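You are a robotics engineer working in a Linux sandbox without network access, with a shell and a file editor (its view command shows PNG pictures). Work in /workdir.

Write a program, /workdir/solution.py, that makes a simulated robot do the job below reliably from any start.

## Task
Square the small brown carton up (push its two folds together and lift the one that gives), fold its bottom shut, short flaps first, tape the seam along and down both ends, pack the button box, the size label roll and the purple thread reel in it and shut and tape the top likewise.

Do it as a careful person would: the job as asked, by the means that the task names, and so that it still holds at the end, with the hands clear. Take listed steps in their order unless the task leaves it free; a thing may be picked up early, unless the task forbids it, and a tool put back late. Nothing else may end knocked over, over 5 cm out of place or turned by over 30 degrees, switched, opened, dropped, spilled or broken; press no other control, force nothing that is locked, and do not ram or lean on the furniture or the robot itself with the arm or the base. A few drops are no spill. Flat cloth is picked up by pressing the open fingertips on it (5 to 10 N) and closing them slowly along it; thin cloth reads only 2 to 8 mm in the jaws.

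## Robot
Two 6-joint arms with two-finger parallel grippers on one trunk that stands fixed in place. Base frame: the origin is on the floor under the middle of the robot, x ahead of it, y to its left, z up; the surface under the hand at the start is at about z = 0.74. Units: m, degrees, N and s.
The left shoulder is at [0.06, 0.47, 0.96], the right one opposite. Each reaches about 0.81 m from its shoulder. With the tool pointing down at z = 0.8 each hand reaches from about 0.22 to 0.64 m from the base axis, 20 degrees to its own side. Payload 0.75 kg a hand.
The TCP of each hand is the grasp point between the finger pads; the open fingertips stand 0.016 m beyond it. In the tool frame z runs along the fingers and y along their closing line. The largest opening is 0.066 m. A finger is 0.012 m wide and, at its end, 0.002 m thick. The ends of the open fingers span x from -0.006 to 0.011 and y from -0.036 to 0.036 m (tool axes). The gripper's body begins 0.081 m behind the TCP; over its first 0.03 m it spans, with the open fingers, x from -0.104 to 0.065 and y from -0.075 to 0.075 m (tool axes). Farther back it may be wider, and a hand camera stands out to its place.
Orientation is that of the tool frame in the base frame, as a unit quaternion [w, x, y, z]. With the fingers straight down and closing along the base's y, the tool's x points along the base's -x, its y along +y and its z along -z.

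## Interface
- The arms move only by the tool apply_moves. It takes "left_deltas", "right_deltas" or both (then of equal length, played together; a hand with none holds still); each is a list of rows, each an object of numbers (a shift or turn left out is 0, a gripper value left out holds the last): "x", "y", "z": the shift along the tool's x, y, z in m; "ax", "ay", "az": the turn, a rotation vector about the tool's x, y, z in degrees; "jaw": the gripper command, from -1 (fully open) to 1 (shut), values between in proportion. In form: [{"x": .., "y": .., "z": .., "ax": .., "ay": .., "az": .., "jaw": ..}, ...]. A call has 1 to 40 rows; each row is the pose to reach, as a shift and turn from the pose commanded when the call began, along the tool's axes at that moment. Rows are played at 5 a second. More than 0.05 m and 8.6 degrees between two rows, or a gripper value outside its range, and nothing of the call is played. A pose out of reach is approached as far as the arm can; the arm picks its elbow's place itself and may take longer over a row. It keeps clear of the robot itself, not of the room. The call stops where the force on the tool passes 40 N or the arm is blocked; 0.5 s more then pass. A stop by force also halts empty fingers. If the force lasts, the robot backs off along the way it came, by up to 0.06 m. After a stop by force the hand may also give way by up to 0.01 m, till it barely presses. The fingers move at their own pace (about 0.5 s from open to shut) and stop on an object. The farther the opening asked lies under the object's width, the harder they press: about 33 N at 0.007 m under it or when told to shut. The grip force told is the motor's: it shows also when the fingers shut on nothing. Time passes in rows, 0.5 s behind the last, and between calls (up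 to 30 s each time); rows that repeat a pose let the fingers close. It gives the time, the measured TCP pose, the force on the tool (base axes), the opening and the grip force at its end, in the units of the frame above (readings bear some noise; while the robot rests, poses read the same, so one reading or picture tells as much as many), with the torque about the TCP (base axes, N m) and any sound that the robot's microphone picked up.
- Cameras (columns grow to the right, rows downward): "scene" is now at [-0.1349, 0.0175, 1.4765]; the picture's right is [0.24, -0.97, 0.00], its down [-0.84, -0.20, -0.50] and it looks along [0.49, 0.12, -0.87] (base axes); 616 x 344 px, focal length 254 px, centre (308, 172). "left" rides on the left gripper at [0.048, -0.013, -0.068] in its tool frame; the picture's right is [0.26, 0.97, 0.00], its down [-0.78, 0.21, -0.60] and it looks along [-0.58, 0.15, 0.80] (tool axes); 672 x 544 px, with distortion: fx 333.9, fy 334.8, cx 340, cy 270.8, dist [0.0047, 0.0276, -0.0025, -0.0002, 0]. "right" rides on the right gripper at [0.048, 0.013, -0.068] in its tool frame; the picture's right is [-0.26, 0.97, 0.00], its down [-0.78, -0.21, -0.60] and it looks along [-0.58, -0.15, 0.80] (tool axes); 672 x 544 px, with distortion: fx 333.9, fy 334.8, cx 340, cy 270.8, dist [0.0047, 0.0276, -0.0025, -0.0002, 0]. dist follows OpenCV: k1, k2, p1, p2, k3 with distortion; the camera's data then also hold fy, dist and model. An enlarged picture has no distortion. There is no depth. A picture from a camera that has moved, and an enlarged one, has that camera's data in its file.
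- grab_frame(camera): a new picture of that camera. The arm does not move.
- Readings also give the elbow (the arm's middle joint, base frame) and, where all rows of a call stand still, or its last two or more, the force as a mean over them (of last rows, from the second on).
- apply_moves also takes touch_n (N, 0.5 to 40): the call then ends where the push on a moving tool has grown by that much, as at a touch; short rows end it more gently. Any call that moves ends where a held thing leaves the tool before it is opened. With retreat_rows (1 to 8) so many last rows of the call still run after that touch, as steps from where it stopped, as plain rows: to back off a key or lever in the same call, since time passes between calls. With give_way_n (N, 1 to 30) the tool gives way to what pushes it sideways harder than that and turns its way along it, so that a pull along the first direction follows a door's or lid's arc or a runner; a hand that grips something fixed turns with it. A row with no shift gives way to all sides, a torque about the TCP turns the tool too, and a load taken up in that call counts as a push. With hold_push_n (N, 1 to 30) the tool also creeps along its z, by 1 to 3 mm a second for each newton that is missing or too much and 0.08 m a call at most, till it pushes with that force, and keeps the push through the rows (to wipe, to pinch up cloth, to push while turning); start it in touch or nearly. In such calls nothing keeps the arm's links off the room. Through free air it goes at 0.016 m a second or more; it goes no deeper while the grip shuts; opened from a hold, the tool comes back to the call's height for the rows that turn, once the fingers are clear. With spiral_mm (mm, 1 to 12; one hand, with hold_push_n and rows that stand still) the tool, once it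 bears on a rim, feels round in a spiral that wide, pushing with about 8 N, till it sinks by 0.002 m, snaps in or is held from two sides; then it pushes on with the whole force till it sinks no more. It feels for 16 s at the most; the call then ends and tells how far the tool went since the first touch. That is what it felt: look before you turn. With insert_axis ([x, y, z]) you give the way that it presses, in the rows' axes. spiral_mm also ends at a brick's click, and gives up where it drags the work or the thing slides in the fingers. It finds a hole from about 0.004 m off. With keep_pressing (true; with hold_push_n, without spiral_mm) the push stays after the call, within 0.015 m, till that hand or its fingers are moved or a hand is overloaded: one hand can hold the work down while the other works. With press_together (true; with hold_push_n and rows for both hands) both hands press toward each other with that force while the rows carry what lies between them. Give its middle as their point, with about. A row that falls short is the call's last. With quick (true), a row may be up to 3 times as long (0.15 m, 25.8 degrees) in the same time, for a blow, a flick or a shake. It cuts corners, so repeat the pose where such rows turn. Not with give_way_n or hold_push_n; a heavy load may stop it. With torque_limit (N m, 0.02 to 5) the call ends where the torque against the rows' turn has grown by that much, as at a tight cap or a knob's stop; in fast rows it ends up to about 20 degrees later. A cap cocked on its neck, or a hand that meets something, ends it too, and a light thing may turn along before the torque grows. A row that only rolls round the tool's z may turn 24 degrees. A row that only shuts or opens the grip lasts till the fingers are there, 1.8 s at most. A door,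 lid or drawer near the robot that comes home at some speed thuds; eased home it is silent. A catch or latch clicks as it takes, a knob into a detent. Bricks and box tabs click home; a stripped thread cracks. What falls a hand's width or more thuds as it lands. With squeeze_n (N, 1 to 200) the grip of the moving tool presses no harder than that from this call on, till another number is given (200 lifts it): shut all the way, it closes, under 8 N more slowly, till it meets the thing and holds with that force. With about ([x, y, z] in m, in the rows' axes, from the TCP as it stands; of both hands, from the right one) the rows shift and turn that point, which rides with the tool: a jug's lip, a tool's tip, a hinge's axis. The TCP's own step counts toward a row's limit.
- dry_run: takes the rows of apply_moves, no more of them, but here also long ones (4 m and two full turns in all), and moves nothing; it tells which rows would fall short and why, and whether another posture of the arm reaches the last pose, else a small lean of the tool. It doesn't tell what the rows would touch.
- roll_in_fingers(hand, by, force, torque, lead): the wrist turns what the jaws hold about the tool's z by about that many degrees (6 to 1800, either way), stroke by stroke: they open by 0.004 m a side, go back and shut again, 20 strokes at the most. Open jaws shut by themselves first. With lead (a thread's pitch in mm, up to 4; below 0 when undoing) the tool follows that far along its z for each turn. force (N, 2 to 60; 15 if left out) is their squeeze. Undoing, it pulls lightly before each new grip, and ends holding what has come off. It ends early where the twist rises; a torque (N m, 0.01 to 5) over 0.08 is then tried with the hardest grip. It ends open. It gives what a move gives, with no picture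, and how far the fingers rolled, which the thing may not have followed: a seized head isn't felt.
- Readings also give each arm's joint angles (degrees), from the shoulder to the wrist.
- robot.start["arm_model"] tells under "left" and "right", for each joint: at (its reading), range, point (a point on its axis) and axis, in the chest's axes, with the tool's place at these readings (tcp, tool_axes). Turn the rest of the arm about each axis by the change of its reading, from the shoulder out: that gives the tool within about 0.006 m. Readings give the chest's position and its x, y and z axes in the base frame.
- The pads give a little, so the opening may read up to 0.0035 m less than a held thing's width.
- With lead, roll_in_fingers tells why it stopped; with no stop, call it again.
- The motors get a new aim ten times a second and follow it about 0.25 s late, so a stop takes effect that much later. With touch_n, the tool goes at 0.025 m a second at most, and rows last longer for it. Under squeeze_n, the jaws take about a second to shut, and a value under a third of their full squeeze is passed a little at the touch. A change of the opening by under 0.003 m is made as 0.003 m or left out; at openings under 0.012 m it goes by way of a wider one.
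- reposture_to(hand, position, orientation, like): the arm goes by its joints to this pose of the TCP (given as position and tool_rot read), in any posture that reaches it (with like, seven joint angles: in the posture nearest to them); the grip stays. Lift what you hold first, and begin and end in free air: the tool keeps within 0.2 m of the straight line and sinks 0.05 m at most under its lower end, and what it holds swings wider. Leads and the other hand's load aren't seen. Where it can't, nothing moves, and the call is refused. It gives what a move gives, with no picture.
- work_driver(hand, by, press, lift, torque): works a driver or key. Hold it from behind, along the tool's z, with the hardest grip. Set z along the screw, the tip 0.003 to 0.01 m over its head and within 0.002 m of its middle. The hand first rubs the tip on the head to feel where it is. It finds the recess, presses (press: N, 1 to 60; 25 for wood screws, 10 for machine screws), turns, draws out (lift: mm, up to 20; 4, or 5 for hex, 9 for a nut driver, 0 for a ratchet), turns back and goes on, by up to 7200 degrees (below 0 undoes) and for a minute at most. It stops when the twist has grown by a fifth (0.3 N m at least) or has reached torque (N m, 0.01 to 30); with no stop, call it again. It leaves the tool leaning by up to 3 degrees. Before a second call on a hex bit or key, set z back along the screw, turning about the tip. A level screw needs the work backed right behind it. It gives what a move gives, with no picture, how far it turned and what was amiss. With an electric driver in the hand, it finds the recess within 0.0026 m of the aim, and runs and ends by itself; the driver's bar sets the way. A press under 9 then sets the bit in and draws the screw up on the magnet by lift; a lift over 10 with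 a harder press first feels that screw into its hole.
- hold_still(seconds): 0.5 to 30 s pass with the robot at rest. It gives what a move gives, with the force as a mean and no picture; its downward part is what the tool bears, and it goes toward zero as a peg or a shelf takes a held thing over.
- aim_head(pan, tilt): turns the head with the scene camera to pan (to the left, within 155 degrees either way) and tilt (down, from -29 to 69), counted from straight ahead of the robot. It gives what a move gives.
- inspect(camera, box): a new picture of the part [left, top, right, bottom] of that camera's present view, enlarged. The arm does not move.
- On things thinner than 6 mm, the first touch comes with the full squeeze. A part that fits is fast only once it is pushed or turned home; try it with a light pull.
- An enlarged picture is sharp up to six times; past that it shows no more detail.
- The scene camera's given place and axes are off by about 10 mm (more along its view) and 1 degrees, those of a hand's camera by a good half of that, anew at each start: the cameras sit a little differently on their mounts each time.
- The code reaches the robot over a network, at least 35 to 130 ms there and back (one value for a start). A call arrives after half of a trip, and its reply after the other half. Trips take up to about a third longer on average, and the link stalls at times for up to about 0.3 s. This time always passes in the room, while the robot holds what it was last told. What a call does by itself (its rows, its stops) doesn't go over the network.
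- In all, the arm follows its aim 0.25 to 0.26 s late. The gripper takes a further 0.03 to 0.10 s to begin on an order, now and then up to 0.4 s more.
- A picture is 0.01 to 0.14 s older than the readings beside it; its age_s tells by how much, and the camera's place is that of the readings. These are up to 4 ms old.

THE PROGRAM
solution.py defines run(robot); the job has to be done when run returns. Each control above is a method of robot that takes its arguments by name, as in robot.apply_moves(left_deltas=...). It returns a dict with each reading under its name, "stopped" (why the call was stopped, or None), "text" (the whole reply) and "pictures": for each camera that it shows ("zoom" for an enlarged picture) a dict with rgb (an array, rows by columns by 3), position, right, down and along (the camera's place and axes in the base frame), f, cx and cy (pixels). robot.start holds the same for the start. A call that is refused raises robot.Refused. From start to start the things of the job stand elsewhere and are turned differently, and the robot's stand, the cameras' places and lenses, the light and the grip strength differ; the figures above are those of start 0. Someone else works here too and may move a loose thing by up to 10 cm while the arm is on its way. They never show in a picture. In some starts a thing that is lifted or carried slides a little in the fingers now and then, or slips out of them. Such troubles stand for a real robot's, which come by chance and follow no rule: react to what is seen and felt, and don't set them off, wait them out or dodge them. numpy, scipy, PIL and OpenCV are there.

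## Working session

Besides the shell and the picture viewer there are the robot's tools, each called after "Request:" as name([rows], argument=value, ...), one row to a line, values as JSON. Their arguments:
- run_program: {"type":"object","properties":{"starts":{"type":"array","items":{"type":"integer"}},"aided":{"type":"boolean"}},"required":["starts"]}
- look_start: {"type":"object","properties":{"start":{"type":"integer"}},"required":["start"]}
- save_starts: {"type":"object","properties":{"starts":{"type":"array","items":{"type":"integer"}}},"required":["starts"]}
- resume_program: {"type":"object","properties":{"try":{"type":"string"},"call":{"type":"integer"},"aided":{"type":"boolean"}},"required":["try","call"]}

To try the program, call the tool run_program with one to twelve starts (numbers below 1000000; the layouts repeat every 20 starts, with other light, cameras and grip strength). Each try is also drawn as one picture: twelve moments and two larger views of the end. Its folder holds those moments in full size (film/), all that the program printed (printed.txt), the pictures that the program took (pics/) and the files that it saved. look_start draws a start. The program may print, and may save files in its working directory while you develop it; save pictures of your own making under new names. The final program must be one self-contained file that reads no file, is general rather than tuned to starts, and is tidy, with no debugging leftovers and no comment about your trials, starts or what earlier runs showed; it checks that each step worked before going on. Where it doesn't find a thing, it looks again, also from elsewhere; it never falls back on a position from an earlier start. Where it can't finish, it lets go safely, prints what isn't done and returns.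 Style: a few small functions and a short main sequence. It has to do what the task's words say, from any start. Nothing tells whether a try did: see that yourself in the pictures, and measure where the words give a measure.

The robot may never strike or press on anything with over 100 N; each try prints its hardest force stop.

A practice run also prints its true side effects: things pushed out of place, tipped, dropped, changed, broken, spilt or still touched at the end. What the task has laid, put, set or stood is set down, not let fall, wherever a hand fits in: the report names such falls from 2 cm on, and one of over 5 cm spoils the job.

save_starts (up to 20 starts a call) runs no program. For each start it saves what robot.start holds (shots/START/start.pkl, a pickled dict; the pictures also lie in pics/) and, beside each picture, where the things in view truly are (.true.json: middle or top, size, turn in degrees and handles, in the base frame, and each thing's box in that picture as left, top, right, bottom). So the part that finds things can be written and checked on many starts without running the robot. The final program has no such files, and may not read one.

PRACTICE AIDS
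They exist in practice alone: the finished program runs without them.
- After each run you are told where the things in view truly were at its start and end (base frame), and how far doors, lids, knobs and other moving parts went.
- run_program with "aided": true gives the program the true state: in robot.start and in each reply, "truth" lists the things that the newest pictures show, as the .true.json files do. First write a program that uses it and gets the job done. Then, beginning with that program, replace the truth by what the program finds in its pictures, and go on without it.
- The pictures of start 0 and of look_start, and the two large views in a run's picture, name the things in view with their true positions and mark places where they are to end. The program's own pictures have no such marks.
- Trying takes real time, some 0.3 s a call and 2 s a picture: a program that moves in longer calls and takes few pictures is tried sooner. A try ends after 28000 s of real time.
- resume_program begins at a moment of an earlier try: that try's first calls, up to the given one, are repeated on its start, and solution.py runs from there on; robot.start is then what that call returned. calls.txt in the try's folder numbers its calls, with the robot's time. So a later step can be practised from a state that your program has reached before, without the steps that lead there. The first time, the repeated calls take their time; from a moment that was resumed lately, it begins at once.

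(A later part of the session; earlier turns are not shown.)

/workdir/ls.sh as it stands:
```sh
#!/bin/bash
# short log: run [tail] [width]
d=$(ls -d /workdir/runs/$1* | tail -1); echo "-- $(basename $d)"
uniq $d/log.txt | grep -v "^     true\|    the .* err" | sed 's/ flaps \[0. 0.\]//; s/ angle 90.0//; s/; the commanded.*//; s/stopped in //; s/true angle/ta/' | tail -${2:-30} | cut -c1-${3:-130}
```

Request:
run_program(starts=[0,3,12,17], aided=true)

```text
start 0: the program ran to its end; ended at 2357 s after 890 calls; force stops 0; side effects: none; picture: runs/079_start0/film.png
truly, at the start (base frame, m): small brown carton middle [0.434, -0.113, 0.742], turned -102.0 degrees; button box middle [0.364, 0.104, 0.756], turned 82.0 degrees; small brown carton inside top [0.392, -0.104, 0.808], turned -102.0 degrees; size label roll middle [0.465, 0.052, 0.755], turned 161.0 degrees; purple thread reel middle [0.444, 0.179, 0.769], turned -99.0 degrees; small brown carton back bottom flap middle [0.326, -0.223, 0.75], turned to 0.0 degrees (shut 90.0, open 0.0); small brown carton back wall middle [0.406, -0.24, 0.75], turned to 178.0 degrees (shut 90.0, open 0.0); small brown carton back top flap middle [0.485, -0.258, 0.75], turned to 0.0 degrees (shut 90.0, open 0.0); small brown carton front bottom flap middle [0.354, -0.096, 0.742], turned to 0.0 degrees (shut 90.0, open 0.0); small brown carton left bottom flap middle [0.364, -0.067, 0.748], turned to 0.0 degrees (shut 90.0, open 0.0); small brown carton left wall middle [0.44, -0.084, 0.748], turned to 2.0 degrees (shut 90.0, open 0.0); small brown carton front top flap middle [0.513, -0.131, 0.742], turned to 0.0 degrees (shut 90.0, open 0.0); small brown carton left top flap middle [0.516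, -0.101, 0.748], turned to 0.0 degrees (shut 90.0, open 0.0); green thumb knob middle [0.399, 0.26, 0.757], turned -90.0 degrees; blue thumb knob middle [0.451, 0.26, 0.757], turned -90.0 degrees; red tape gun middle [0.489, -0.436, 0.769], turned -6.0 degrees
truly, at the end (base frame, m): small brown carton middle [0.426, -0.053, 0.79], turned -34.0 degrees; button box middle [0.364, -0.075, 0.763], turned 56.0 degrees; small brown carton inside top [0.389, -0.108, 0.748], turned -34.0 degrees; size label roll middle [0.434, -0.092, 0.762], turned 142.0 degrees; purple thread reel middle [0.379, -0.144, 0.772], turned -48.0 degrees; tension spring middle [0.399, 0.31, 0.757], turned -90.0 degrees; green thumb knob middle [0.399, 0.26, 0.757], turned -90.0 degrees; tension spring middle [0.451, 0.31, 0.757], turned -90.0 degrees; eyelet bar middle [0.412, 0.49, 0.75], turned -88.0 degrees; blue thumb knob middle [0.451, 0.26, 0.757], turned -90.0 degrees; yellow t-shirt middle [0.486, -0.657, 0.763], its own corners (two of the hem, then the upper outer ends) [[0.397, -0.677, 0.742], [0.467, -0.736, 0.755], [0.542, -0.745, 0.751], [0.451, -0.556, 0.741]], the middle of its top edge [0.593, -0.69, 0.754], 24% lying open; spring peg board middle [0.477, 0.285, 0.747], turned -90.0 degrees; tension spring middle [0.503, 0.31, 0.757], turned -90.0 degrees; red tape gun middle [0.495, -0.441, 0.769], turned -7.0 degrees; yellow thumb knob middle [0.503, 0.26, 0.757], turned -90.0 degrees; tension spring middle [0.555, 0.31, 0.757], turned -90.0 degrees
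truly, parts that move: small brown carton back bottom flap turns from 90 (shut) to 0 (open) degrees: 0 at the start, -1.3 to 90.4 on the way, 90 at the end; small brown carton back wall turns from 90 (shut) to 0 (open) degrees: 178 at the start, 47.6 to 178 on the way, 92.9 at the end; small brown carton back top flap turns from 90 (shut) to 0 (open) degrees: 0 at the start, -1.6 to 90.4 on the way, 89 at the end; small brown carton front bottom flap turns from 90 (shut) to 0 (open) degrees: 0 at the start, -1.4 to 90.4 on the way, 90 at the end; small brown carton left bottom flap turns from 90 (shut) to 0 (open) degrees: 0 at the start, -1.4 to 146.1 on the way, 89.6 at the end; small brown carton left wall turns from 90 (shut) to 0 (open) degrees: 2 at the start, 2 to 132.4 on the way, 87.1 at the end; small brown carton front top flap turns from 90 (shut) to 0 (open) degrees: 0 at the start, -2.8 to 90.4 on the way, 90.4 at the end; small brown carton left top flap turns from 90 (shut) to 0 (open) degrees: 0 at the start, 0 to 145.2 on the way, 90 at the end

start 3: the program ran to its end; ended at 1744 s after 642 calls; force stops 6, the hardest at 47 N; side effects: none; picture: runs/079_start3/film.png
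truly, at the start (base frame, m): small brown carton middle [0.347, -0.129, 0.742], turned -100.0 degrees; button box middle [0.437, 0.13, 0.756], turned 27.0 degrees; small brown carton inside top [0.306, -0.122, 0.808], turned -100.0 degrees; size label roll middle [0.311, 0.056, 0.755], turned 44.0 degrees; purple thread reel middle [0.454, 0.02, 0.769], turned 68.0 degrees; green thumb knob middle [0.349, 0.21, 0.757], turned -90.0 degrees; small brown carton back wall middle [0.326, -0.257, 0.75], turned to 178.0 degrees (shut 90.0, open 0.0); small brown carton left wall middle [0.352, -0.1, 0.748], turned to 2.0 degrees (shut 90.0, open 0.0); small brown carton back top flap middle [0.406, -0.271, 0.75], turned to 0.0 degrees (shut 90.0, open 0.0); small brown carton front top flap middle [0.428, -0.143, 0.742], turned to 0.0 degrees (shut 90.0, open 0.0); small brown carton left top flap middle [0.429, -0.112, 0.748], turned to 0.0 degrees (shut 90.0, open 0.0); blue thumb knob middle [0.401, 0.21, 0.757], turned -90.0 degrees; yellow thumb knob middle [0.453, 0.21, 0.757], turned -90.0 degrees; small brown carton left bottom flap middle [0.276, -0.087, 0.748], turned to 0.0 degrees (shut 90.0, open 0.0); small brown carton back bottom flap middle [0.246, -0.244, 0.75], turned to 0.0 degrees (shut 90.0, open 0.0); small brown carton front bottom flap middle [0.267, -0.116, 0.742], turned to 0.0 degrees (shut 90.0, open 0.0)
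truly, at the end (base frame, m): small brown carton middle [0.338, -0.09, 0.85], turned -6.0 degrees; button box middle [0.437, 0.13, 0.756], turned 27.0 degrees; small brown carton inside top [0.345, -0.024, 0.894], turned -6.0 degrees; size label roll middle [0.314, 0.072, 0.755], turned 42.0 degrees; purple thread reel middle [0.468, 0.049, 0.769], turned 55.0 degrees; tension spring middle [0.349, 0.26, 0.757], turned -90.0 degrees; eyelet bar middle [0.362, 0.44, 0.75], turned -88.0 degrees; tension spring middle [0.401, 0.26, 0.757], turned -90.0 degrees; green thumb knob middle [0.349, 0.21, 0.757], turned -90.0 degrees; blue thumb knob middle [0.401, 0.21, 0.757], turned -90.0 degrees; tension spring middle [0.453, 0.26, 0.757], turned -90.0 degrees; spring peg board middle [0.427, 0.235, 0.747], turned -90.0 degrees; red tape gun middle [0.48, -0.481, 0.769], turned 9.0 degrees; yellow t-shirt middle [0.436, -0.707, 0.763], its own corners (two of the hem, then the upper outer ends) [[0.347, -0.727, 0.742], [0.417, -0.786, 0.755], [0.492, -0.795, 0.751], [0.401, -0.606, 0.741]], the middle of its top edge [0.543, -0.74, 0.754], 24% lying open; yellow thumb knob middle [0.453, 0.21, 0.757], turned -90.0 degrees; small brown carton back wall middle [0.358, 0.042, 0.854], turned to 93.0 degrees (shut 90.0, open 0.0)
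truly, parts that move: small brown carton back wall turns from 90 (shut) to 0 (open) degrees: 178 at the start, 48 to 178 on the way, 93 at the end; small brown carton left wall turns from 90 (shut) to 0 (open) degrees: 2 at the start, 2 to 132 on the way, 87 at the end; small brown carton back top flap turns from 90 (shut) to 0 (open) degrees: 0 at the start, -1 to 19.2 on the way, 6.3 at the end; small brown carton front top flap turns from 90 (shut) to 0 (open) degrees: 0 at the start, -61 to 3.7 on the way, -30.2 at the end; small brown carton left top flap turns from 90 (shut) to 0 (open) degrees: 0 at the start, -0.3 to 0 on the way, -0.2 at the end; small brown carton left bottom flap turns from 90 (shut) to 0 (open) degrees: 0 at the start, 0 to 145.7 on the way, 89.8 at the end; small brown carton back bottom flap turns from 90 (shut) to 0 (open) degrees: 0 at the start, -1.4 to 90.4 on the way, 90.2 at the end; small brown carton front bottom flap turns from 90 (shut) to 0 (open) degrees: 0 at the start, -0.7 to 90.4 on the way, 87.8 at the end

start 12: the program ran to its end; ended at 1544 s after 639 calls; force stops 3, the hardest at 40 N; side effects: parcel right is still touched; parcel back top is still touched; parcel right top is still touched; picture: runs/079_start12/film.png
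truly, at the start (base frame, m): small brown carton middle [0.387, -0.248, 0.742], turned -98.0 degrees; button box middle [0.328, 0.02, 0.756], turned -165.0 degrees; small brown carton inside top [0.346, -0.243, 0.808], turned -98.0 degrees; size label roll middle [0.367, -0.063, 0.755], turned 95.0 degrees; purple thread reel middle [0.52, -0.057, 0.769], turned -29.0 degrees; small brown carton back wall middle [0.369, -0.377, 0.75], turned to 178.0 degrees (shut 90.0, open 0.0); small brown carton back bottom flap middle [0.289, -0.366, 0.75], turned to 0.0 degrees (shut 90.0, open 0.0); small brown carton back top flap middle [0.45, -0.388, 0.75], turned to 0.0 degrees (shut 90.0, open 0.0); green thumb knob middle [0.399, 0.11, 0.757], turned -90.0 degrees; small brown carton left bottom flap middle [0.315, -0.208, 0.748], turned to 0.0 degrees (shut 90.0, open 0.0); blue thumb knob middle [0.451, 0.11, 0.757], turned -90.0 degrees; small brown carton front bottom flap middle [0.307, -0.237, 0.742], turned to 0.0 degrees (shut 90.0, open 0.0); tension spring middle [0.399, 0.16, 0.757], turned -90.0 degrees; small brown carton left wall middle [0.391, -0.219, 0.748], turned to 2.0 degrees (shut 90.0, open 0.0); red tape gun middle [0.462, -0.558, 0.769], turned 5.0 degrees; small brown carton front top flap middle [0.468, -0.26, 0.742], turned to 0.0 degrees (shut 90.0, open 0.0)
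truly, at the end (base frame, m): small brown carton middle [0.451, -0.637, 1.012], turned -63.0 degrees; button box middle [0.396, -0.709, 0.942], turned 27.0 degrees; size label roll middle [0.36, -0.667, 0.978], turned -93.0 degrees; purple thread reel middle [0.442, -0.671, 0.969], turned 143.0 degrees; small brown carton right top flap middle [0.425, -0.74, 1.006], turned to 82.3 degrees (shut 90.0, open 0.0); small brown carton right wall middle [0.426, -0.735, 0.947], turned to 87.8 degrees (shut 90.0, open 0.0); small brown carton back wall middle [0.332, -0.698, 1.004], turned to 92.2 degrees (shut 90.0, open 0.0); small brown carton back bottom flap middle [0.35, -0.656, 0.968], turned to 89.1 degrees (shut 90.0, open 0.0); small brown carton back top flap middle [0.356, -0.743, 1.068], turned to 7.6 degrees (shut 90.0, open 0.0); small brown carton front bottom flap middle [0.409, -0.623, 0.973], turned to 89.4 degrees (shut 90.0, open 0.0); small brown carton front top flap middle [0.47, -0.684, 1.075], turned to 1.2 degrees (shut 90.0, open 0.0); small brown carton left bottom flap middle [0.358, -0.597, 1.014], turned to 89.6 degrees (shut 90.0, open 0.0); small brown carton left wall middle [0.356, -0.601, 1.069], turned to 87.8 degrees (shut 90.0, open 0.0); small brown carton left top flap middle [0.375, -0.645, 1.13], turned to -1.1 degrees (shut 90.0, open 0.0); yellow t-shirt middle [0.486, -0.807, 0.763], its own corners (two of the hem, then the upper outer ends) [[0.397, -0.827, 0.742], [0.467, -0.886, 0.755], [0.541, -0.895, 0.751], [0.452, -0.706, 0.741]], the middle of its top edge [0.593, -0.84, 0.754], 24% lying open; red tape gun middle [0.476, -0.559, 0.769], turned 5.0 degrees
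truly, parts that move: small brown carton back wall turns from 90 (shut) to 0 (open) degrees: 178 at the start, 47 to 178 on the way, 92.2 at the end; small brown carton back bottom flap turns from 90 (shut) to 0 (open) degrees: 0 at the start, -1.5 to 90.4 on the way, 89.1 at the end; small brown carton back top flap turns from 90 (shut) to 0 (open) degrees: 0 at the start, -6.7 to 11.9 on the way, 7.6 at the end; small brown carton left bottom flap turns from 90 (shut) to 0 (open) degrees: 0 at the start, 0 to 145.6 on the way, 89.6 at the end; small brown carton front bottom flap turns from 90 (shut) to 0 (open) degrees: 0 at the start, -0.9 to 90.4 on the way, 89.4 at the end; small brown carton left wall turns from 90 (shut) to 0 (open) degrees: 2 at the start, 2 to 133 on the way, 87.8 at the end; small brown carton front top flap turns from 90 (shut) to 0 (open) degrees: 0 at the start, -2.9 to 3.8 on the way, 1.2 at the end; small brown carton left top flap turns from 90 (shut) to 0 (open) degrees: 0 at the start, -1.1 to 0 on the way, -1.1 at the end

start 17: the program ran to its end; ended at 1653 s after 615 calls; force stops 1, the hardest at 40 N; side effects: none; picture: runs/079_start17/film.png
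truly, at the start (base frame, m): small brown carton middle [0.471, -0.098, 0.742], turned -100.0 degrees; button box middle [0.361, 0.068, 0.756], turned -80.0 degrees; small brown carton inside top [0.429, -0.091, 0.808], turned -100.0 degrees; size label roll middle [0.539, 0.069, 0.755], turned 62.0 degrees; purple thread reel middle [0.444, 0.061, 0.769], turned 21.0 degrees; green thumb knob middle [0.399, 0.21, 0.757], turned -90.0 degrees; blue thumb knob middle [0.451, 0.21, 0.757], turned -90.0 degrees; small brown carton left bottom flap middle [0.4, -0.055, 0.748], turned to 0.0 degrees (shut 90.0, open 0.0); tension spring middle [0.399, 0.26, 0.757], turned -90.0 degrees; small brown carton back bottom flap middle [0.368, -0.212, 0.75], turned to 0.0 degrees (shut 90.0, open 0.0); small brown carton front bottom flap middle [0.391, -0.084, 0.742], turned to 0.0 degrees (shut 90.0, open 0.0); yellow thumb knob middle [0.503, 0.21, 0.757], turned -90.0 degrees; tension spring middle [0.451, 0.26, 0.757], turned -90.0 degrees; small brown carton back wall middle [0.448, -0.226, 0.75], turned to 178.0 degrees (shut 90.0, open 0.0); spring peg board middle [0.477, 0.235, 0.747], turned -90.0 degrees; small brown carton left wall middle [0.476, -0.069, 0.748], turned to 2.0 degrees (shut 90.0, open 0.0)
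truly, at the end (base frame, m): small brown carton middle [0.268, -0.021, 0.854], turned -16.0 degrees; button box middle [0.38, 0.129, 0.756], turned -100.0 degrees; small brown carton inside top [0.286, 0.043, 0.896], turned -16.0 degrees; size label roll middle [0.539, 0.069, 0.755], turned 62.0 degrees; purple thread reel middle [0.444, 0.061, 0.769], turned 21.0 degrees; small brown carton back bottom flap middle [0.302, 0.074, 0.902], turned to 89.9 degrees (shut 90.0, open 0.0); small brown carton back wall middle [0.312, 0.106, 0.854], turned to 93.0 degrees (shut 90.0, open 0.0); small brown carton left bottom flap middle [0.228, 0.059, 0.898], turned to 89.6 degrees (shut 90.0, open 0.0); tension spring middle [0.399, 0.26, 0.757], turned -90.0 degrees; eyelet bar middle [0.412, 0.44, 0.75], turned -88.0 degrees; small brown carton left wall middle [0.197, 0.07, 0.854], turned to 87.0 degrees (shut 90.0, open 0.0); green thumb knob middle [0.399, 0.21, 0.757], turned -90.0 degrees; tension spring middle [0.451, 0.26, 0.757], turned -90.0 degrees; small brown carton front bottom flap middle [0.277, 0.011, 0.903], turned to 89.0 degrees (shut 90.0, open 0.0); blue thumb knob middle [0.451, 0.21, 0.757], turned -90.0 degrees; small brown carton back top flap middle [0.312, 0.105, 0.773], turned to 0.4 degrees (shut 90.0, open 0.0)
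truly, parts that move: small brown carton left bottom flap turns from 90 (shut) to 0 (open) degrees: 0 at the start, 0 to 145.9 on the way, 89.6 at the end; small brown carton back bottom flap turns from 90 (shut) to 0 (open) degrees: 0 at the start, -1.5 to 90.5 on the way, 89.9 at the end; small brown carton front bottom flap turns from 90 (shut) to 0 (open) degrees: 0 at the start, -1.5 to 90.4 on the way, 89 at the end; small brown carton back wall turns from 90 (shut) to 0 (open) degrees: 178 at the start, 47.7 to 178 on the way, 93 at the end; small brown carton left wall turns from 90 (shut) to 0 (open) degrees: 2 at the start, 2 to 132.3 on the way, 87 at the end; small brown carton right bottom flap turns from 90 (shut) to 0 (open) degrees: -0 at the start, -0.7 to 147.3 on the way, 91.7 at the end; small brown carton back top flap turns from 90 (shut) to 0 (open) degrees: 0 at the start, -0.1 to 6.2 on the way, 0.4 at the end; small brown carton left top flap turns from 90 (shut) to 0 (open) degrees: 0 at the start, 0 to 0.2 on the way, 0.1 at the end
```

```bash
cd /workdir && ./ls.sh 079_start0 90 150
```

```text
-- 079_start0
    Flat (426 -114) yaw -103.0 err (-8 -1) -1.0
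    Flat (427 -66) yaw -100.0 err (-6 -1) -1.0
    Flat (415 -64) yaw -93.0 err (-7 -1) -1.0
    opened 52 tilt 1 (439 -75 742) y-92 t0 z(740 744) lw=52 rbof=5
    Flat (434 -76) yaw -94.3 err (-5 -1) -2.3
    opened 18 tilt -1 (435 -62 742) y-94 t0 z(740 744) lw=19
    Flat (431 -64) yaw -94.0 err (-4 -2) -0.0
== 5 square_up #108 t=214
    box #109 (417 -194) yaw -88.0 angle 9.4 err (-7 -2) 0.0 ta 12.5
    box #128 (399 -140) yaw -123.2 angle 97.1 err (-8 -1) -1.2 ta 94.8
== 6 set_in_place #128 t=285
    box #129 (399 -140) yaw -123.5 angle 97.3 err (-7 -1) -1.5 ta 94.8
    box #142 (390 -123) yaw -213.3 angle 84.5 err (-8 -1) -0.3 ta 87.7
== 7 fold_short_flaps #142 t=318
    box #143 (392 -124) yaw -33.5 err (-7 -2) -0.5 ta 87.7
  #159 STOP row 7 (right hand): the held thing left the tool
    box #167 (385 -111) yaw -27.2 err (-7 -1) 2.8 ta 87.0
== 8 set_in_place #186 t=469
    box #187 (385 -120) yaw -26.1 angle 83.1 err (-6 0) -0.1 ta 87.0
    box #200 (389 -118) yaw -33.4 angle 83.5 err (-5 0) 0.6 ta 87.0
== 9 fold_long_flaps #200 t=501
    box #201 (391 -119) yaw -32.3 flaps [-1.  3.] err (-3 -1) 1.7 ta 87.0
    box #213 (386 -118) yaw -32.3 flaps [66.  3.] err (-3 0) 0.7 ta 87.0
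    box #227 (389 -111) yaw -30.5 flaps [57. 64.] err (-3 -2) 2.5 ta 87.0
== 10 tape #227 t=607
    GRIP ('(4 0 0)', array([ 0. , -5.4,  0. ]))
    box #241 (389 -111) yaw -30.5 flaps [57. 68.] err (-3 -2) 2.5 ta 87.0
  #255 heard snap
    TAPE ran False
  #271 heard snap
    GRIP ('(3 0 0)', array([ 0. , -5.8,  0. ]))
    box #296 (385 -111) yaw -32.8 flaps [83. 72.] err (-6 -1) 0.2 ta 87.0
  #325 heard snap
    TAPE ran True
    box #342 (386 -111) yaw -29.0 flaps [90 90] err (-6 -1) 2.0 ta 87.0
    TAPE shows True
== 11 turn_over #343 t=912
    box #344 (386 -111) yaw -29.0 flaps [90 90] err (-6 -1) 2.0 ta 87.0
== 12 set_in_place #359 t=962
    box #360 (390 -108) yaw -137.3 angle 95.8 err (-6 0) -1.3 ta 87.0
    box #372 (387 -122) yaw -214.1 angle 90.9 err (-5 1) -0.1 ta 87.0
== 13 pack #372 t=995
    box #389 (386 -121) yaw -33.9 err (-6 2) 0.1 ta 87.0
    box #416 (386 -121) yaw -34.1 err (-5 2) -0.1 ta 87.0
    box #461 (388 -120) yaw -33.6 err (-5 1) -0.6 ta 87.0
== 14 set_in_place #472 t=1201
    box #473 (389 -121) yaw -33.8 angle 90.1 err (-4 1) -0.8 ta 87.0
== 15 fold_short_flaps #473 t=1201
    box #474 (388 -121) yaw -33.7 err (-5 1) -0.7 ta 87.0
  #488 STOP row 7 (right hand): the held thing left the tool
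    box #497 (376 -115) yaw -36.9 err (-5 1) 0.1 ta 87.0
== 16 set_in_place #516 t=1352
    box #517 (377 -111) yaw -40.4 angle 90.8 err (-8 2) 0.6 ta 87.0
    box #532 (388 -117) yaw -32.6 angle 91.6 err (-8 2) 0.4 ta 87.0
== 17 fold_long_flaps #532 t=1383
    box #533 (389 -116) yaw -33.3 flaps [1. 1.] err (-8 3) -0.3 ta 87.0
    box #544 (384 -118) yaw -32.8 flaps [50.  2.] err (-8 3) 0.2 ta 87.0
    box #557 (384 -111) yaw -34.7 flaps [43. 90.] err (-8 -1) -0.7 ta 87.1
== 18 tape #557 t=1489
    GRIP ('(1 0 0)', array([ 0. , -7.3,  0. ]))
    box #571 (384 -111) yaw -34.8 flaps [ 43. 112.] err (-8 -1) -0.8 ta 87.1
  #586 heard snap
  #597 heard snap
    TAPE ran False
    GRIP ('(3 0 0)', array([ 0. , -4.9,  0. ]))
    box #627 (383 -111) yaw -34.8 flaps [84. 89.] err (-9 -1) -0.8 ta 87.1
  #640 heard snap
  #652 heard snap
    TAPE ran False
    GRIP ('(2 0 0)', array([ 0. , -5.2,  0. ]))
    box #682 (383 -111) yaw -34.7 flaps [93. 93.] err (-9 -1) -0.7 ta 87.1
  #695 heard snap
  #712 heard snap
    TAPE ran False
    GRIP ('(-1 0 0)', array([ 0. , -7.8,  0. ]))
    box #739 (383 -111) yaw -34.7 flaps [90. 90.] err (-9 -1) -0.7 ta 87.1
  #753 heard snap
  #764 heard snap
    TAPE ran False
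    GRIP ('(3 0 0)', array([ 0. , -7.3,  0. ]))
    box #793 (383 -111) yaw -34.7 flaps [90. 90.] err (-9 -1) -0.7 ta 87.1
  #806 heard snap
  #821 heard snap
    TAPE ran False
    GRIP ('(3 0 0)', array([ 0. , -6.1,  0. ]))
    box #848 (382 -111) yaw -34.3 flaps [82. 96.] err (-10 -1) -0.3 ta 87.1
  #862 heard snap
    TAPE ran False
  #878 heard snap
FAILED Failed('the tape would not hold') tape:1321 < run_steps:1564
```

View /workdir/runs/079_start0/film.png

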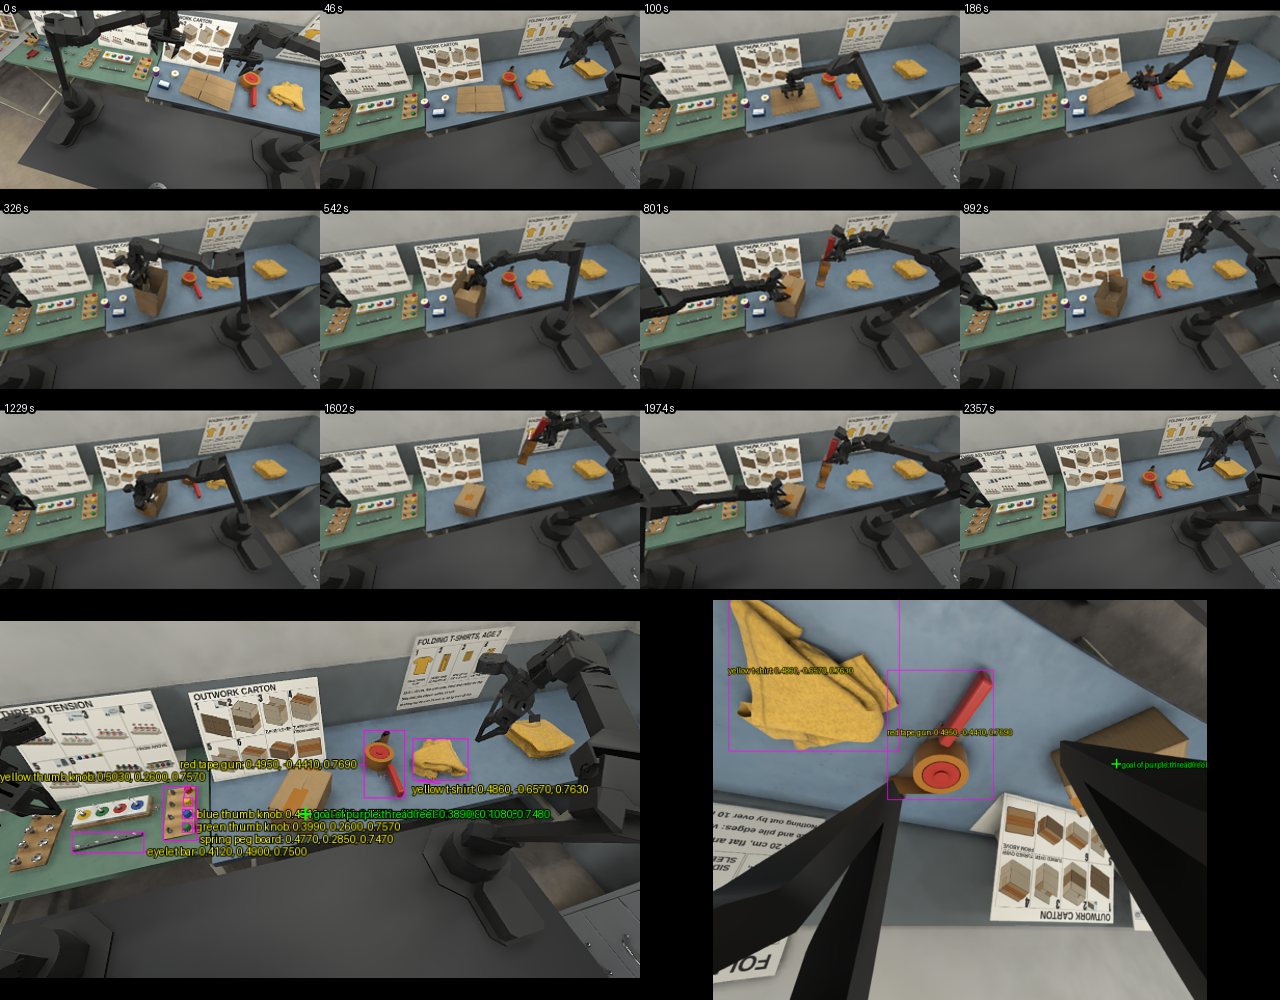

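```bash
cd /workdir && cat tr.sh trs.sh; ./tr.sh 241 256 079_start0 230 | cut -c1-230; echo; ./tr.sh 296 326 079_start0 230| cut -c1-230
```

```text
#!/bin/bash
# trace of a run: first last [run] [width]
d=$(ls -d /workdir/runs/${3:-}* | tail -1); awk -v a=$1 -v b=$2 '{n=substr($1,2)+0} n>=a && n<=b' $d/trace.txt | cut -c1-${4:-220}
#!/bin/bash
# short trace: first last [run] [width]
/workdir/tr.sh $1 $2 "$3" 400 | grep -v "park\|look\|travel\|settle" | sed 's/<[a-z_]*[0-9]* / /; s/ t90 z(80[56] 902)//; s/ lbof=[0-9]* lw/ lw/; s/ rbof=[0-9]*//' | cut -c1-${4:-230}
#241 t642 look387<see_box833
#242 t647 travel341<hold_down1238 |L (399 10 962) e(-3 1 -10) F(-6 7 2) w66
#243 t648 hold_down1239<tape_seam1289 |L (380 -21 962) e(-3 0 -10) F(-6 9 0) w66
#244 t649 settle329<hold_down1240 |L (381 -23 967) e(-2 -1 -5) F(0 -2 -6) w66
#245 t650 settle329<hold_down1240 |L (385 -20 972) e(1 1 0) F(-1 -2 -5) w66
#246 t652 hold_down1241<tape_seam1289 |L (348 -84 974) e(2 2 2) F(-6 9 -1) w66
#247 t657 hold_down1242<tape_seam1289 |L (349 -91 909) e(4 -5 29) F(0 0 14) w66 || (431 -54 854) y147 t90 z(806 902) babof=89 fbof=90 ftf=2 lbof=90 lw=87 rbof=90
#248 t661 roll1253<tape_far_1259 |R (559 -195 1100) e(0 -4 -19) F(-14 -6 -10) w22 ROLLER est(134 -9 32) true(134 -8 39)
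#249 t663 roll1253<tape_far_1261 |R (554 -190 1000) e(-1 -2 -19) F(3 0 0) w22 ROLLER est(127 -6 -68) true(126 -3 -59)
#250 t664 settle329<tape_far_1262 |R (557 -188 1012) e(2 0 -8) F(-13 -4 -7) w22 ROLLER est(128 -4 -55) true(127 -2 -48)
#251 t665 settle329<tape_far_1262 |R (559 -185 1015) e(4 3 -4) F(-13 -6 -7) w22 ROLLER est(128 -1 -52) true(127 1 -44)
#252 t666 settle329<tape_far_1262 |R (560 -184 1016) e(6 4 -3) F(-14 -5 -7) w22 ROLLER est(129 1 -51) true(126 4 -43)
#253 t671 roll1253<tape_far_1263 |R (538 -169 1055) e(21 -12 -6) F(5 -2 -11) w22 ROLLER est(108 2 -14) true(111 5 -9) || (431 -54 854) y147 t90 z(806 902) babof=89 fbof=90 lbof=90 lw=87 rbof=90 HEARD rip, rip, rip
#254 t677 roll1253<tape_top1272 |R (467 -127 1075) e(9 4 3) F(12 6 1) w22 ROLLER est(22 -1 7) true(18 7 15) || (431 -54 854) y147 t90 z(806 902) babof=90 fbof=90 lbof=90 lw=87 rbof=90
#255 t679 roll1253<tape_top1272 |R (451 -118 1076) e(13 2 4) F(13 6 2) w22 ROLLER est(4 -1 8) true(2 6 14) HEARD snap
#256 t682 let_up1246<tape_top1273 |L (345 -84 929) e(0 3 -3) F(-1 -1 -6) w66 || (431 -54 854) y147 t90 z(806 902) babof=88 fbof=89 lbof=90 lw=87 rbof=90 HEARD rip

#296 t786 look387<see_box833
#297 t791 travel341<hold_down1238 |L (399 9 960) e(-3 1 -12) F(-7 7 1) w66
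#298 t792 hold_down1239<tape_seam1289 |L (379 -19 959) e(-4 2 -13) F(-6 8 -1) w66
#299 t792 settle329<hold_down1240 |L (382 -21 969) e(-1 0 -3) F(-3 3 -5) w66
#300 t793 settle329<hold_down1240 |L (384 -22 973) e(0 -1 1) F(-2 1 -4) w66
#301 t795 hold_down1241<tape_seam1289 |L (345 -84 973) e(2 0 1) F(-5 10 -1) w66
#302 t800 hold_down1242<tape_seam1289 |L (346 -92 909) e(4 -8 29) F(-2 3 14) w66
#303 t804 roll1253<tape_far_1259 |R (553 -200 1101) e(1 -3 -20) F(-14 -4 -10) w22 ROLLER est(131 -13 32) true(128 -14 39)
#304 t806 roll1253<tape_far_1261 |R (544 -197 1002) e(-4 -2 -18) F(2 0 0) w22 ROLLER est(122 -15 -67) true(119 -13 -59)
#305 t807 settle329<tape_far_1262 |R (548 -195 1011) e(0 0 -9) F(-12 -5 -7) w22 ROLLER est(124 -11 -58) true(120 -7 -50)
#306 t808 settle329<tape_far_1262 |R (553 -192 1017) e(5 3 -4) F(-13 -5 -7) w22 ROLLER est(126 -5 -52) true(123 -3 -45)
#307 t809 settle329<tape_far_1262 |R (553 -190 1019) e(6 4 -1) F(-13 -6 -8) w22 ROLLER est(126 -4 -50) true(124 -2 -42)
#308 t814 roll1253<tape_far_1263 |R (534 -172 1058) e(23 -10 -5) F(4 -3 -10) w22 ROLLER est(105 -1 -12) true(111 3 -10) || (430 -54 854) y147 t90 z(806 902) babof=88 fbof=90 lbof=90 lw=87 rbof=90 HEARD rip, rip, rip
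#309 t820 roll1253<tape_top1272 |R (465 -127 1081) e(11 6 7) F(12 6 2) w22 ROLLER est(20 1 11) true(18 11 16) || (429 -53 854) y148 t90 z(806 902) babof=88 fbof=90 lbof=90 lw=87 rbof=90 HEARD rip, rip
#310 t822 roll1253<tape_top1272 |R (448 -118 1081) e(13 3 7) F(11 5 4) w22 ROLLER est(2 0 11) true(0 11 16) HEARD rip
#311 t825 let_up1246<tape_top1273 |L (343 -84 930) e(0 0 -2) F(1 0 -7) w66
#312 t827 let_up1247<tape_top1273 |L (396 -7 971) e(4 1 -1) F(1 -2 -5) w66
#313 t831 roll1253<tape_top1274 |R (390 -79 1092) e(11 6 10) F(8 7 4) w22 ROLLER est(-18 2 14) true(-19 9 16) HEARD rip
#314 t833 travel341<hold_down1238 |L (483 -45 960) e(-3 1 -12) F(-12 9 1) w0
#315 t834 hold_down1239<tape_top1275 |L (461 -75 914) e(-6 1 -13) F(2 -2 3) w0
#316 t835 settle329<hold_down1240 |L (468 -76 924) e(0 0 -3) F(-11 8 1) w0
#317 t836 settle329<hold_down1240 |L (468 -75 924) e(0 0 -3) F(14 -11 -3) w0
#318 t837 settle329<hold_down1240 |L (468 -75 925) e(0 0 -2) F(12 -10 -5) w0
#319 t839 hold_down1241<tape_top1275 |L (438 -124 926) e(6 5 -1) F(-12 13 1) w0
#320 t842 hold_down1242<tape_top1275 |L (436 -132 909) e(3 -2 29) F(2 -1 12) w0
#321 t846 roll1253<tape_top1276 |R (320 -35 1083) e(9 8 2) F(-1 -6 -7) w22 ROLLER est(-115 0 6) true(-119 3 9) HEARD rip, rip
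#322 t853 roll1253<tape_near1282 |R (234 20 1064) e(9 6 2) F(0 -12 -7) w22 ROLLER est(-122 -1 6) true(-121 -2 2)
#323 t859 roll1253<tape_near1282 |R (223 24 1020) e(-7 14 1) F(-5 16 -4) w22 ROLLER est(-109 5 -24) true(-113 -2 -32) || (429 -54 854) y149 t90 z(806 902) babof=88 fbof=90 lbof=90 lw=87 rbof=90 HEARD rip
#324 t861 roll1253<tape_near1282 |R (224 23 998) e(-6 13 4) F(-5 3 1) w22 ROLLER est(-108 5 -46) true(-112 -2 -54) || (429 -55 854) y149 t90 z(806 902) babof=88 fbof=90 lbof=90 lw=87 rbof=90 HEARD rip
#325 t866 roll1253<tape_near1283 |R (237 22 1130) e(6 12 -2) F(0 2 -9) w22 ROLLER est(-155 6 59) true(-165 3 55) HEARD snap
#326 t869 let_up1246<tape_seam1296 |L (434 -129 924) e(1 1 -8) F(2 -2 -6) w0
```

```bash
cd /workdir && ./ls.sh 079_start3 60 150; ./ls.sh 079_start12 60 150; ./ls.sh 079_start17 60 150
```

```text
-- 079_start3
    box #182 (360 -154) yaw -33.6 flaps [-1.  3.] err (6 1) 0.4 ta 87.0
    box #193 (359 -157) yaw -33.4 flaps [86.  4.] err (9 -1) 0.6 ta 87.0
    box #207 (358 -150) yaw -31.9 flaps [93. 47.] err (5 -2) 2.1 ta 87.0
== 10 tape #207 t=571
    GRIP ('(5 0 0)', array([ 0. , -9.8,  0. ]))
    box #223 (357 -151) yaw -33.9 flaps [90. 44.] err (4 -3) 0.1 ta 87.0
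  #238 heard snap, rip
  #251 heard snap
    TAPE ran True
    box #270 (355 -149) yaw -29.0 flaps [90 90] err (3 -2) 2.0 ta 87.0
    TAPE shows False
    GRIP ('(5 0 0)', array([ 0. , -6.9,  0. ]))
    box #286 (355 -150) yaw -30.7 flaps [100.  43.] err (4 -3) 0.3 ta 87.0
  #303 heard snap, rip
    TAPE ran False
  #316 heard snap
    GRIP ('(5 0 0)', array([ 0. , -8.1,  0. ]))
    box #344 (349 -140) yaw -26.2 flaps [116. 117.] err (2 -3) 1.8 ta 87.0
  #359 heard snap
  #371 heard snap, rip
  #373 heard snap
    TAPE ran True
    box #392 (354 -128) yaw -21.5 flaps [90 90] err (3 -2) 1.5 ta 87.0
    TAPE shows False
    GRIP ('(4 0 0)', array([ 0. , -6.7,  0. ]))
    box #408 (353 -128) yaw -21.5 flaps [85. 86.] err (3 -2) 1.5 ta 87.0
  #423 heard snap, rip
  #431 heard snap
    TAPE ran False
    GRIP ('(-3 0 0)', array([ 0. , -5.2,  0. ]))
    box #464 (344 -120) yaw -20.3 flaps [85. 84.] err (2 -2) -0.3 ta 87.0
  #479 heard snap
  #492 heard snap
    TAPE ran True
    box #511 (337 -114) yaw -18.2 flaps [90 90] err (1 -2) -0.2 ta 87.0
    TAPE shows False
    GRIP ('(5 0 0)', array([  0. , -11.1,   0. ]))
    box #527 (337 -114) yaw -18.1 flaps [ 98. 103.] err (1 -2) -0.1 ta 87.0
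  #554 heard snap
    TAPE ran True
    box #573 (336 -110) yaw -16.8 flaps [90 90] err (1 -1) -0.8 ta 87.0
    TAPE shows True
== 11 turn_over #574 t=1575
    box #575 (336 -110) yaw -17.0 flaps [90 90] err (1 -2) -1.0 ta 87.0
  #579 SHORT left hand out of reach, approached as far as the arm can: row 9 (row 9: the arm would meet the robot's body; short by 0.006 m and 0.0 deg
  #580 SHORT left hand out of reach, approached as far as the arm can: row 3 (row 3: the arm would meet the robot's body; short by 0.007 m and 0.0 deg
  #581 SHORT left hand out of reach, approached as far as the arm can: row 12 (row 12: the arm can't take that pose from this posture; short by 0.008 
  #582 SHORT left hand out of reach, approached as far as the arm can: row 1 (row 1: joint 6 at its end (1 is at the shoulder); short by 0.021 m and 5
  #584 STOP row 10 (right hand): the force on the tool passed its limit at 40 N (the readings are from after the stop); t
  #585 STOP row 12 (right hand): the force on the tool passed its limit at 40 N (the readings are from after the stop); t
== 12 set_in_place #589 t=1618
    box #590 (337 -119) yaw -184.8 angle 86.8 err (0 2) 0.2 ta 87.0
  #594 STOP row 1 (right hand): the force on the tool passed its limit at 46 N (the readings are from after the stop); th
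    box #603 (338 -66) yaw -186.7 angle 84.3 err (-2 -3) 0.3 ta 87.0
  #607 STOP row 1 (right hand): the force on the tool passed its limit at 44 N (the readings are from after the stop); th
    box #616 (342 -53) yaw -187.0 angle 83.7 err (-1 -4) 0.0 ta 87.0
  #620 STOP row 1 (right hand): the force on the tool passed its limit at 47 N (the readings are from after the stop); th
    box #629 (344 -39) yaw -186.9 angle 84.6 err (-2 -4) 0.1 ta 87.0
  #633 STOP row 1 (right hand): the force on the tool passed its limit at 46 N (the readings are from after the stop); th
FAILED Failed('the carton could not be turned') set_in_place:1048 < run_steps:1564
-- 079_start12
== 3 make_room #32 t=45
    Flat (397 -245) yaw -98.3 err (10 3) -0.3
== 4 open_and_stand #57 t=88
    Flat (397 -245) yaw -98.3 err (10 3) -0.3
    Flat (422 -168) yaw -91.4 err (11 3) -0.4
    opened 52 tilt 3 (428 -181 743) y-92 t0 z(741 744) lw=52 rbof=5
    Flat (436 -178) yaw -92.5 err (8 3) -0.5
    opened 18 tilt 0 (428 -172 742) y-94 t0 z(740 744) lw=19
    Flat (440 -169) yaw -93.7 err (12 3) 0.3
== 5 square_up #115 t=228
    box #116 (439 -247) yaw -87.8 angle 10.0 err (12 2) 0.2 ta 12.5
    box #132 (425 -192) yaw -120.7 angle 95.6 err (12 2) -0.7 ta 95.1
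== 6 set_in_place #132 t=296
    box #133 (425 -192) yaw -120.9 angle 95.7 err (12 2) -0.9 ta 95.1
    box #144 (399 -129) yaw -32.2 angle 87.8 err (13 3) 0.8 ta 88.8
== 7 fold_short_flaps #144 t=328
    box #145 (400 -128) yaw -33.0 err (13 3) -0.0 ta 88.8
  #160 STOP row 7 (right hand): the held thing left the tool
    box #168 (396 -120) yaw -28.4 err (14 0) 0.6 ta 87.0
  #181 STOP row 7 (right hand): the held thing left the tool
== 8 set_in_place #188 t=480
    box #189 (400 -128) yaw -26.7 angle 83.8 err (10 3) 0.3 ta 87.0
    box #202 (404 -134) yaw -31.8 angle 84.1 err (10 3) 1.2 ta 87.0
== 9 fold_long_flaps #202 t=512
    box #203 (406 -134) yaw -31.6 flaps [-2.  2.] err (12 4) 1.4 ta 87.0
    box #215 (405 -135) yaw -31.5 flaps [111.   3.] err (14 4) 0.5 ta 87.0
    box #229 (403 -128) yaw -31.2 flaps [117.  52.] err (11 3) 1.8 ta 87.1
== 10 tape #229 t=618
    GRIP ('(5 0 0)', array([  0. , -10.6,   0. ]))
    box #246 (402 -128) yaw -31.1 flaps [122.  48.] err (11 3) 1.9 ta 87.1
  #279 heard snap
    TAPE ran True
    box #299 (402 -130) yaw -31.4 flaps [90 90] err (10 3) 0.6 ta 87.0
    TAPE shows True
== 11 turn_over #300 t=813
    box #301 (402 -130) yaw -31.4 flaps [90 90] err (10 3) 0.6 ta 87.0
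== 12 set_in_place #316 t=862
    box #317 (404 -129) yaw -136.1 angle 95.2 err (9 4) -1.1 ta 87.0
    box #329 (409 -134) yaw -212.0 angle 90.3 err (10 3) 0.0 ta 87.0
== 13 pack #329 t=895
    box #376 (409 -133) yaw -31.3 err (10 4) 0.7 ta 87.0
    box #430 (409 -133) yaw -31.4 err (10 4) 0.6 ta 87.0
  #482 STOP row 3 (right hand): the force on the tool passed its limit at 40 N (the readings are from after the stop); th
  #482 DROPPED the button box is not where it was
  #496 STOP row 1 (right hand): the force on the tool passed its limit at 40 N (the readings are from after the stop); th
  #499 DROPPED the fingers shut on nothing
  #516 STOP row 4 (right hand): the force on the tool passed its limit at 40 N (the readings are from after the stop); th
  #516 DROPPED the button box is not where it was
    box #566 (520 -203) yaw -88.3 err (12 1) 1.7 ta 87.0
== 14 set_in_place #578 t=1357
    box #579 (523 -183) yaw -89.3 angle 91.4 err (8 3) -0.3 ta 87.0
    box #592 (406 -138) yaw -33.0 angle 92.3 err (9 2) -0.0 ta 87.0
== 15 fold_short_flaps #592 t=1394
    box #593 (405 -137) yaw -33.2 err (8 3) -0.2 ta 87.0
    box #615 (468 -808) yaw 115.5 err (174 -208) -10.5 ta 87.0
  #622 SHORT right hand out of reach, approached as far as the arm can: row 10 (row 10: joint 5 at its end (1 is at the shoulder); short by 0.005 m an
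  #623 SHORT right hand out of reach, approached as far as the arm can: row 2 (row 2: joint 5 at its end (1 is at the shoulder); short by 0.007 m and 
  #637 SHORT right hand out of reach, approached as far as the arm can: row 2 (row 2: joint 5 at its end (1 is at the shoulder); short by 0.01 m and 0
  #638 STOP row 8 (right hand): the arm was blocked
FAILED Failed('an arm was held up on its way') travel:342 < park:347 < fold_short_flap:1091 < fold_short_flaps:1096 < run_steps:1564
-- 079_start17
== 4 open_and_stand #33 t=43
    Flat (475 -97) yaw -99.7 err (4 1) 0.3
    Flat (464 -96) yaw -92.5 err (3 2) 0.5
    opened 51 tilt 1 (481 -111 742) y-95 t0 z(740 744) lw=50 rbof=4
    Flat (486 -110) yaw -95.3 err (5 1) -0.3
    opened 18 tilt 0 (479 -99 742) y-96 t0 z(740 744) lw=18
    Flat (483 -98) yaw -95.5 err (4 1) 0.5
== 5 square_up #93 t=177
    box #94 (439 -193) yaw -87.3 angle 8.8 err (5 1) 1.7 ta 12.1
    box #111 (421 -139) yaw -120.9 angle 95.9 err (4 0) 1.1 ta 94.7
== 6 set_in_place #111 t=244
    box #112 (420 -139) yaw -120.6 angle 95.7 err (4 0) 1.4 ta 94.7
    box #123 (403 -106) yaw -29.9 angle 83.9 err (2 1) 2.1 ta 87.2
== 7 fold_short_flaps #123 t=272
    box #124 (404 -108) yaw -27.6 err (3 0) 4.4 ta 87.2
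    box #146 (397 -91) yaw -22.4 err (3 0) 0.6 ta 87.0
  #160 STOP row 7 (right hand): the held thing left the tool
== 8 set_in_place #167 t=420
    box #168 (398 -98) yaw -17.6 angle 83.6 err (1 1) 1.4 ta 87.0
    box #181 (406 -108) yaw -29.9 angle 83.1 err (1 2) 2.1 ta 87.4
== 9 fold_long_flaps #181 t=451
    box #182 (409 -108) yaw -29.4 flaps [-0.  3.] err (5 2) 2.6 ta 87.4
    box #195 (406 -109) yaw -29.5 flaps [158.   3.] err (7 2) 2.5 ta 87.0
    box #207 (404 -103) yaw -29.9 flaps [152.  54.] err (4 -2) 2.1 ta 87.0
== 10 tape #207 t=555
    GRIP ('(14 0 0)', array([  0. , -14.3,   0. ]))
    box #224 (404 -103) yaw -29.9 flaps [155.  54.] err (4 -2) 2.1 ta 87.0
  #241 heard snap, rip, rip
    TAPE ran False
  #259 heard snap
    GRIP ('(14 0 0)', array([  0. , -13.2,   0. ]))
    box #289 (400 -102) yaw -30.8 flaps [88. 89.] err (1 0) 1.2 ta 87.0
  #314 heard snap
    TAPE ran True
    box #337 (302 12) yaw -26.3 flaps [90 90] err (-5 1) 1.7 ta 87.0
    TAPE shows False
    GRIP ('(13 0 0)', array([  0. , -10.9,   0. ]))
    box #353 (307 10) yaw -26.2 flaps [90. 83.] err (1 -2) 1.8 ta 87.0
  #375 heard snap
    TAPE ran False
    GRIP ('(14 0 0)', array([  0. , -11.6,   0. ]))
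    box #417 (294 30) yaw -20.8 flaps [102. 112.] err (1 -3) 2.2 ta 87.0
  #437 heard snap
    TAPE ran True
    box #471 (289 31) yaw -16.0 flaps [90 90] err (-3 -4) 6.0 ta 87.0
    TAPE shows False
    GRIP ('(13 0 0)', array([  0. , -11.4,   0. ]))
    box #488 (292 31) yaw -18.1 flaps [82. 90.] err (0 -4) 3.9 ta 87.0
  #493 SHORT left hand out of reach, approached as far as the arm can: row 5 (row 5: joint 4, 6 at its end (1 is at the shoulder); short by 0.008 m an
  #511 STOP row 3 (left hand): the force on the tool passed its limit at 40 N (the readings are from after the stop); the
  #511 SHORT left hand out of reach, approached as far as the arm can: row 2 (row 2: joint 4, 6 at its end (1 is at the shoulder); short by 0.032 m an
    TAPE ran True
  #529 heard snap
    box #544 (290 29) yaw -15.6 flaps [90 90] err (-3 -3) 5.4 ta 87.0
    TAPE shows False
    GRIP ('(14 0 0)', array([  0. , -11.1,   0. ]))
    box #563 (291 29) yaw -18.0 flaps [93. 77.] err (-1 -3) 3.0 ta 87.0
  #586 heard snap
    TAPE ran False
FAILED Failed('the tape would not hold') tape:1321 < run_steps:1564
```

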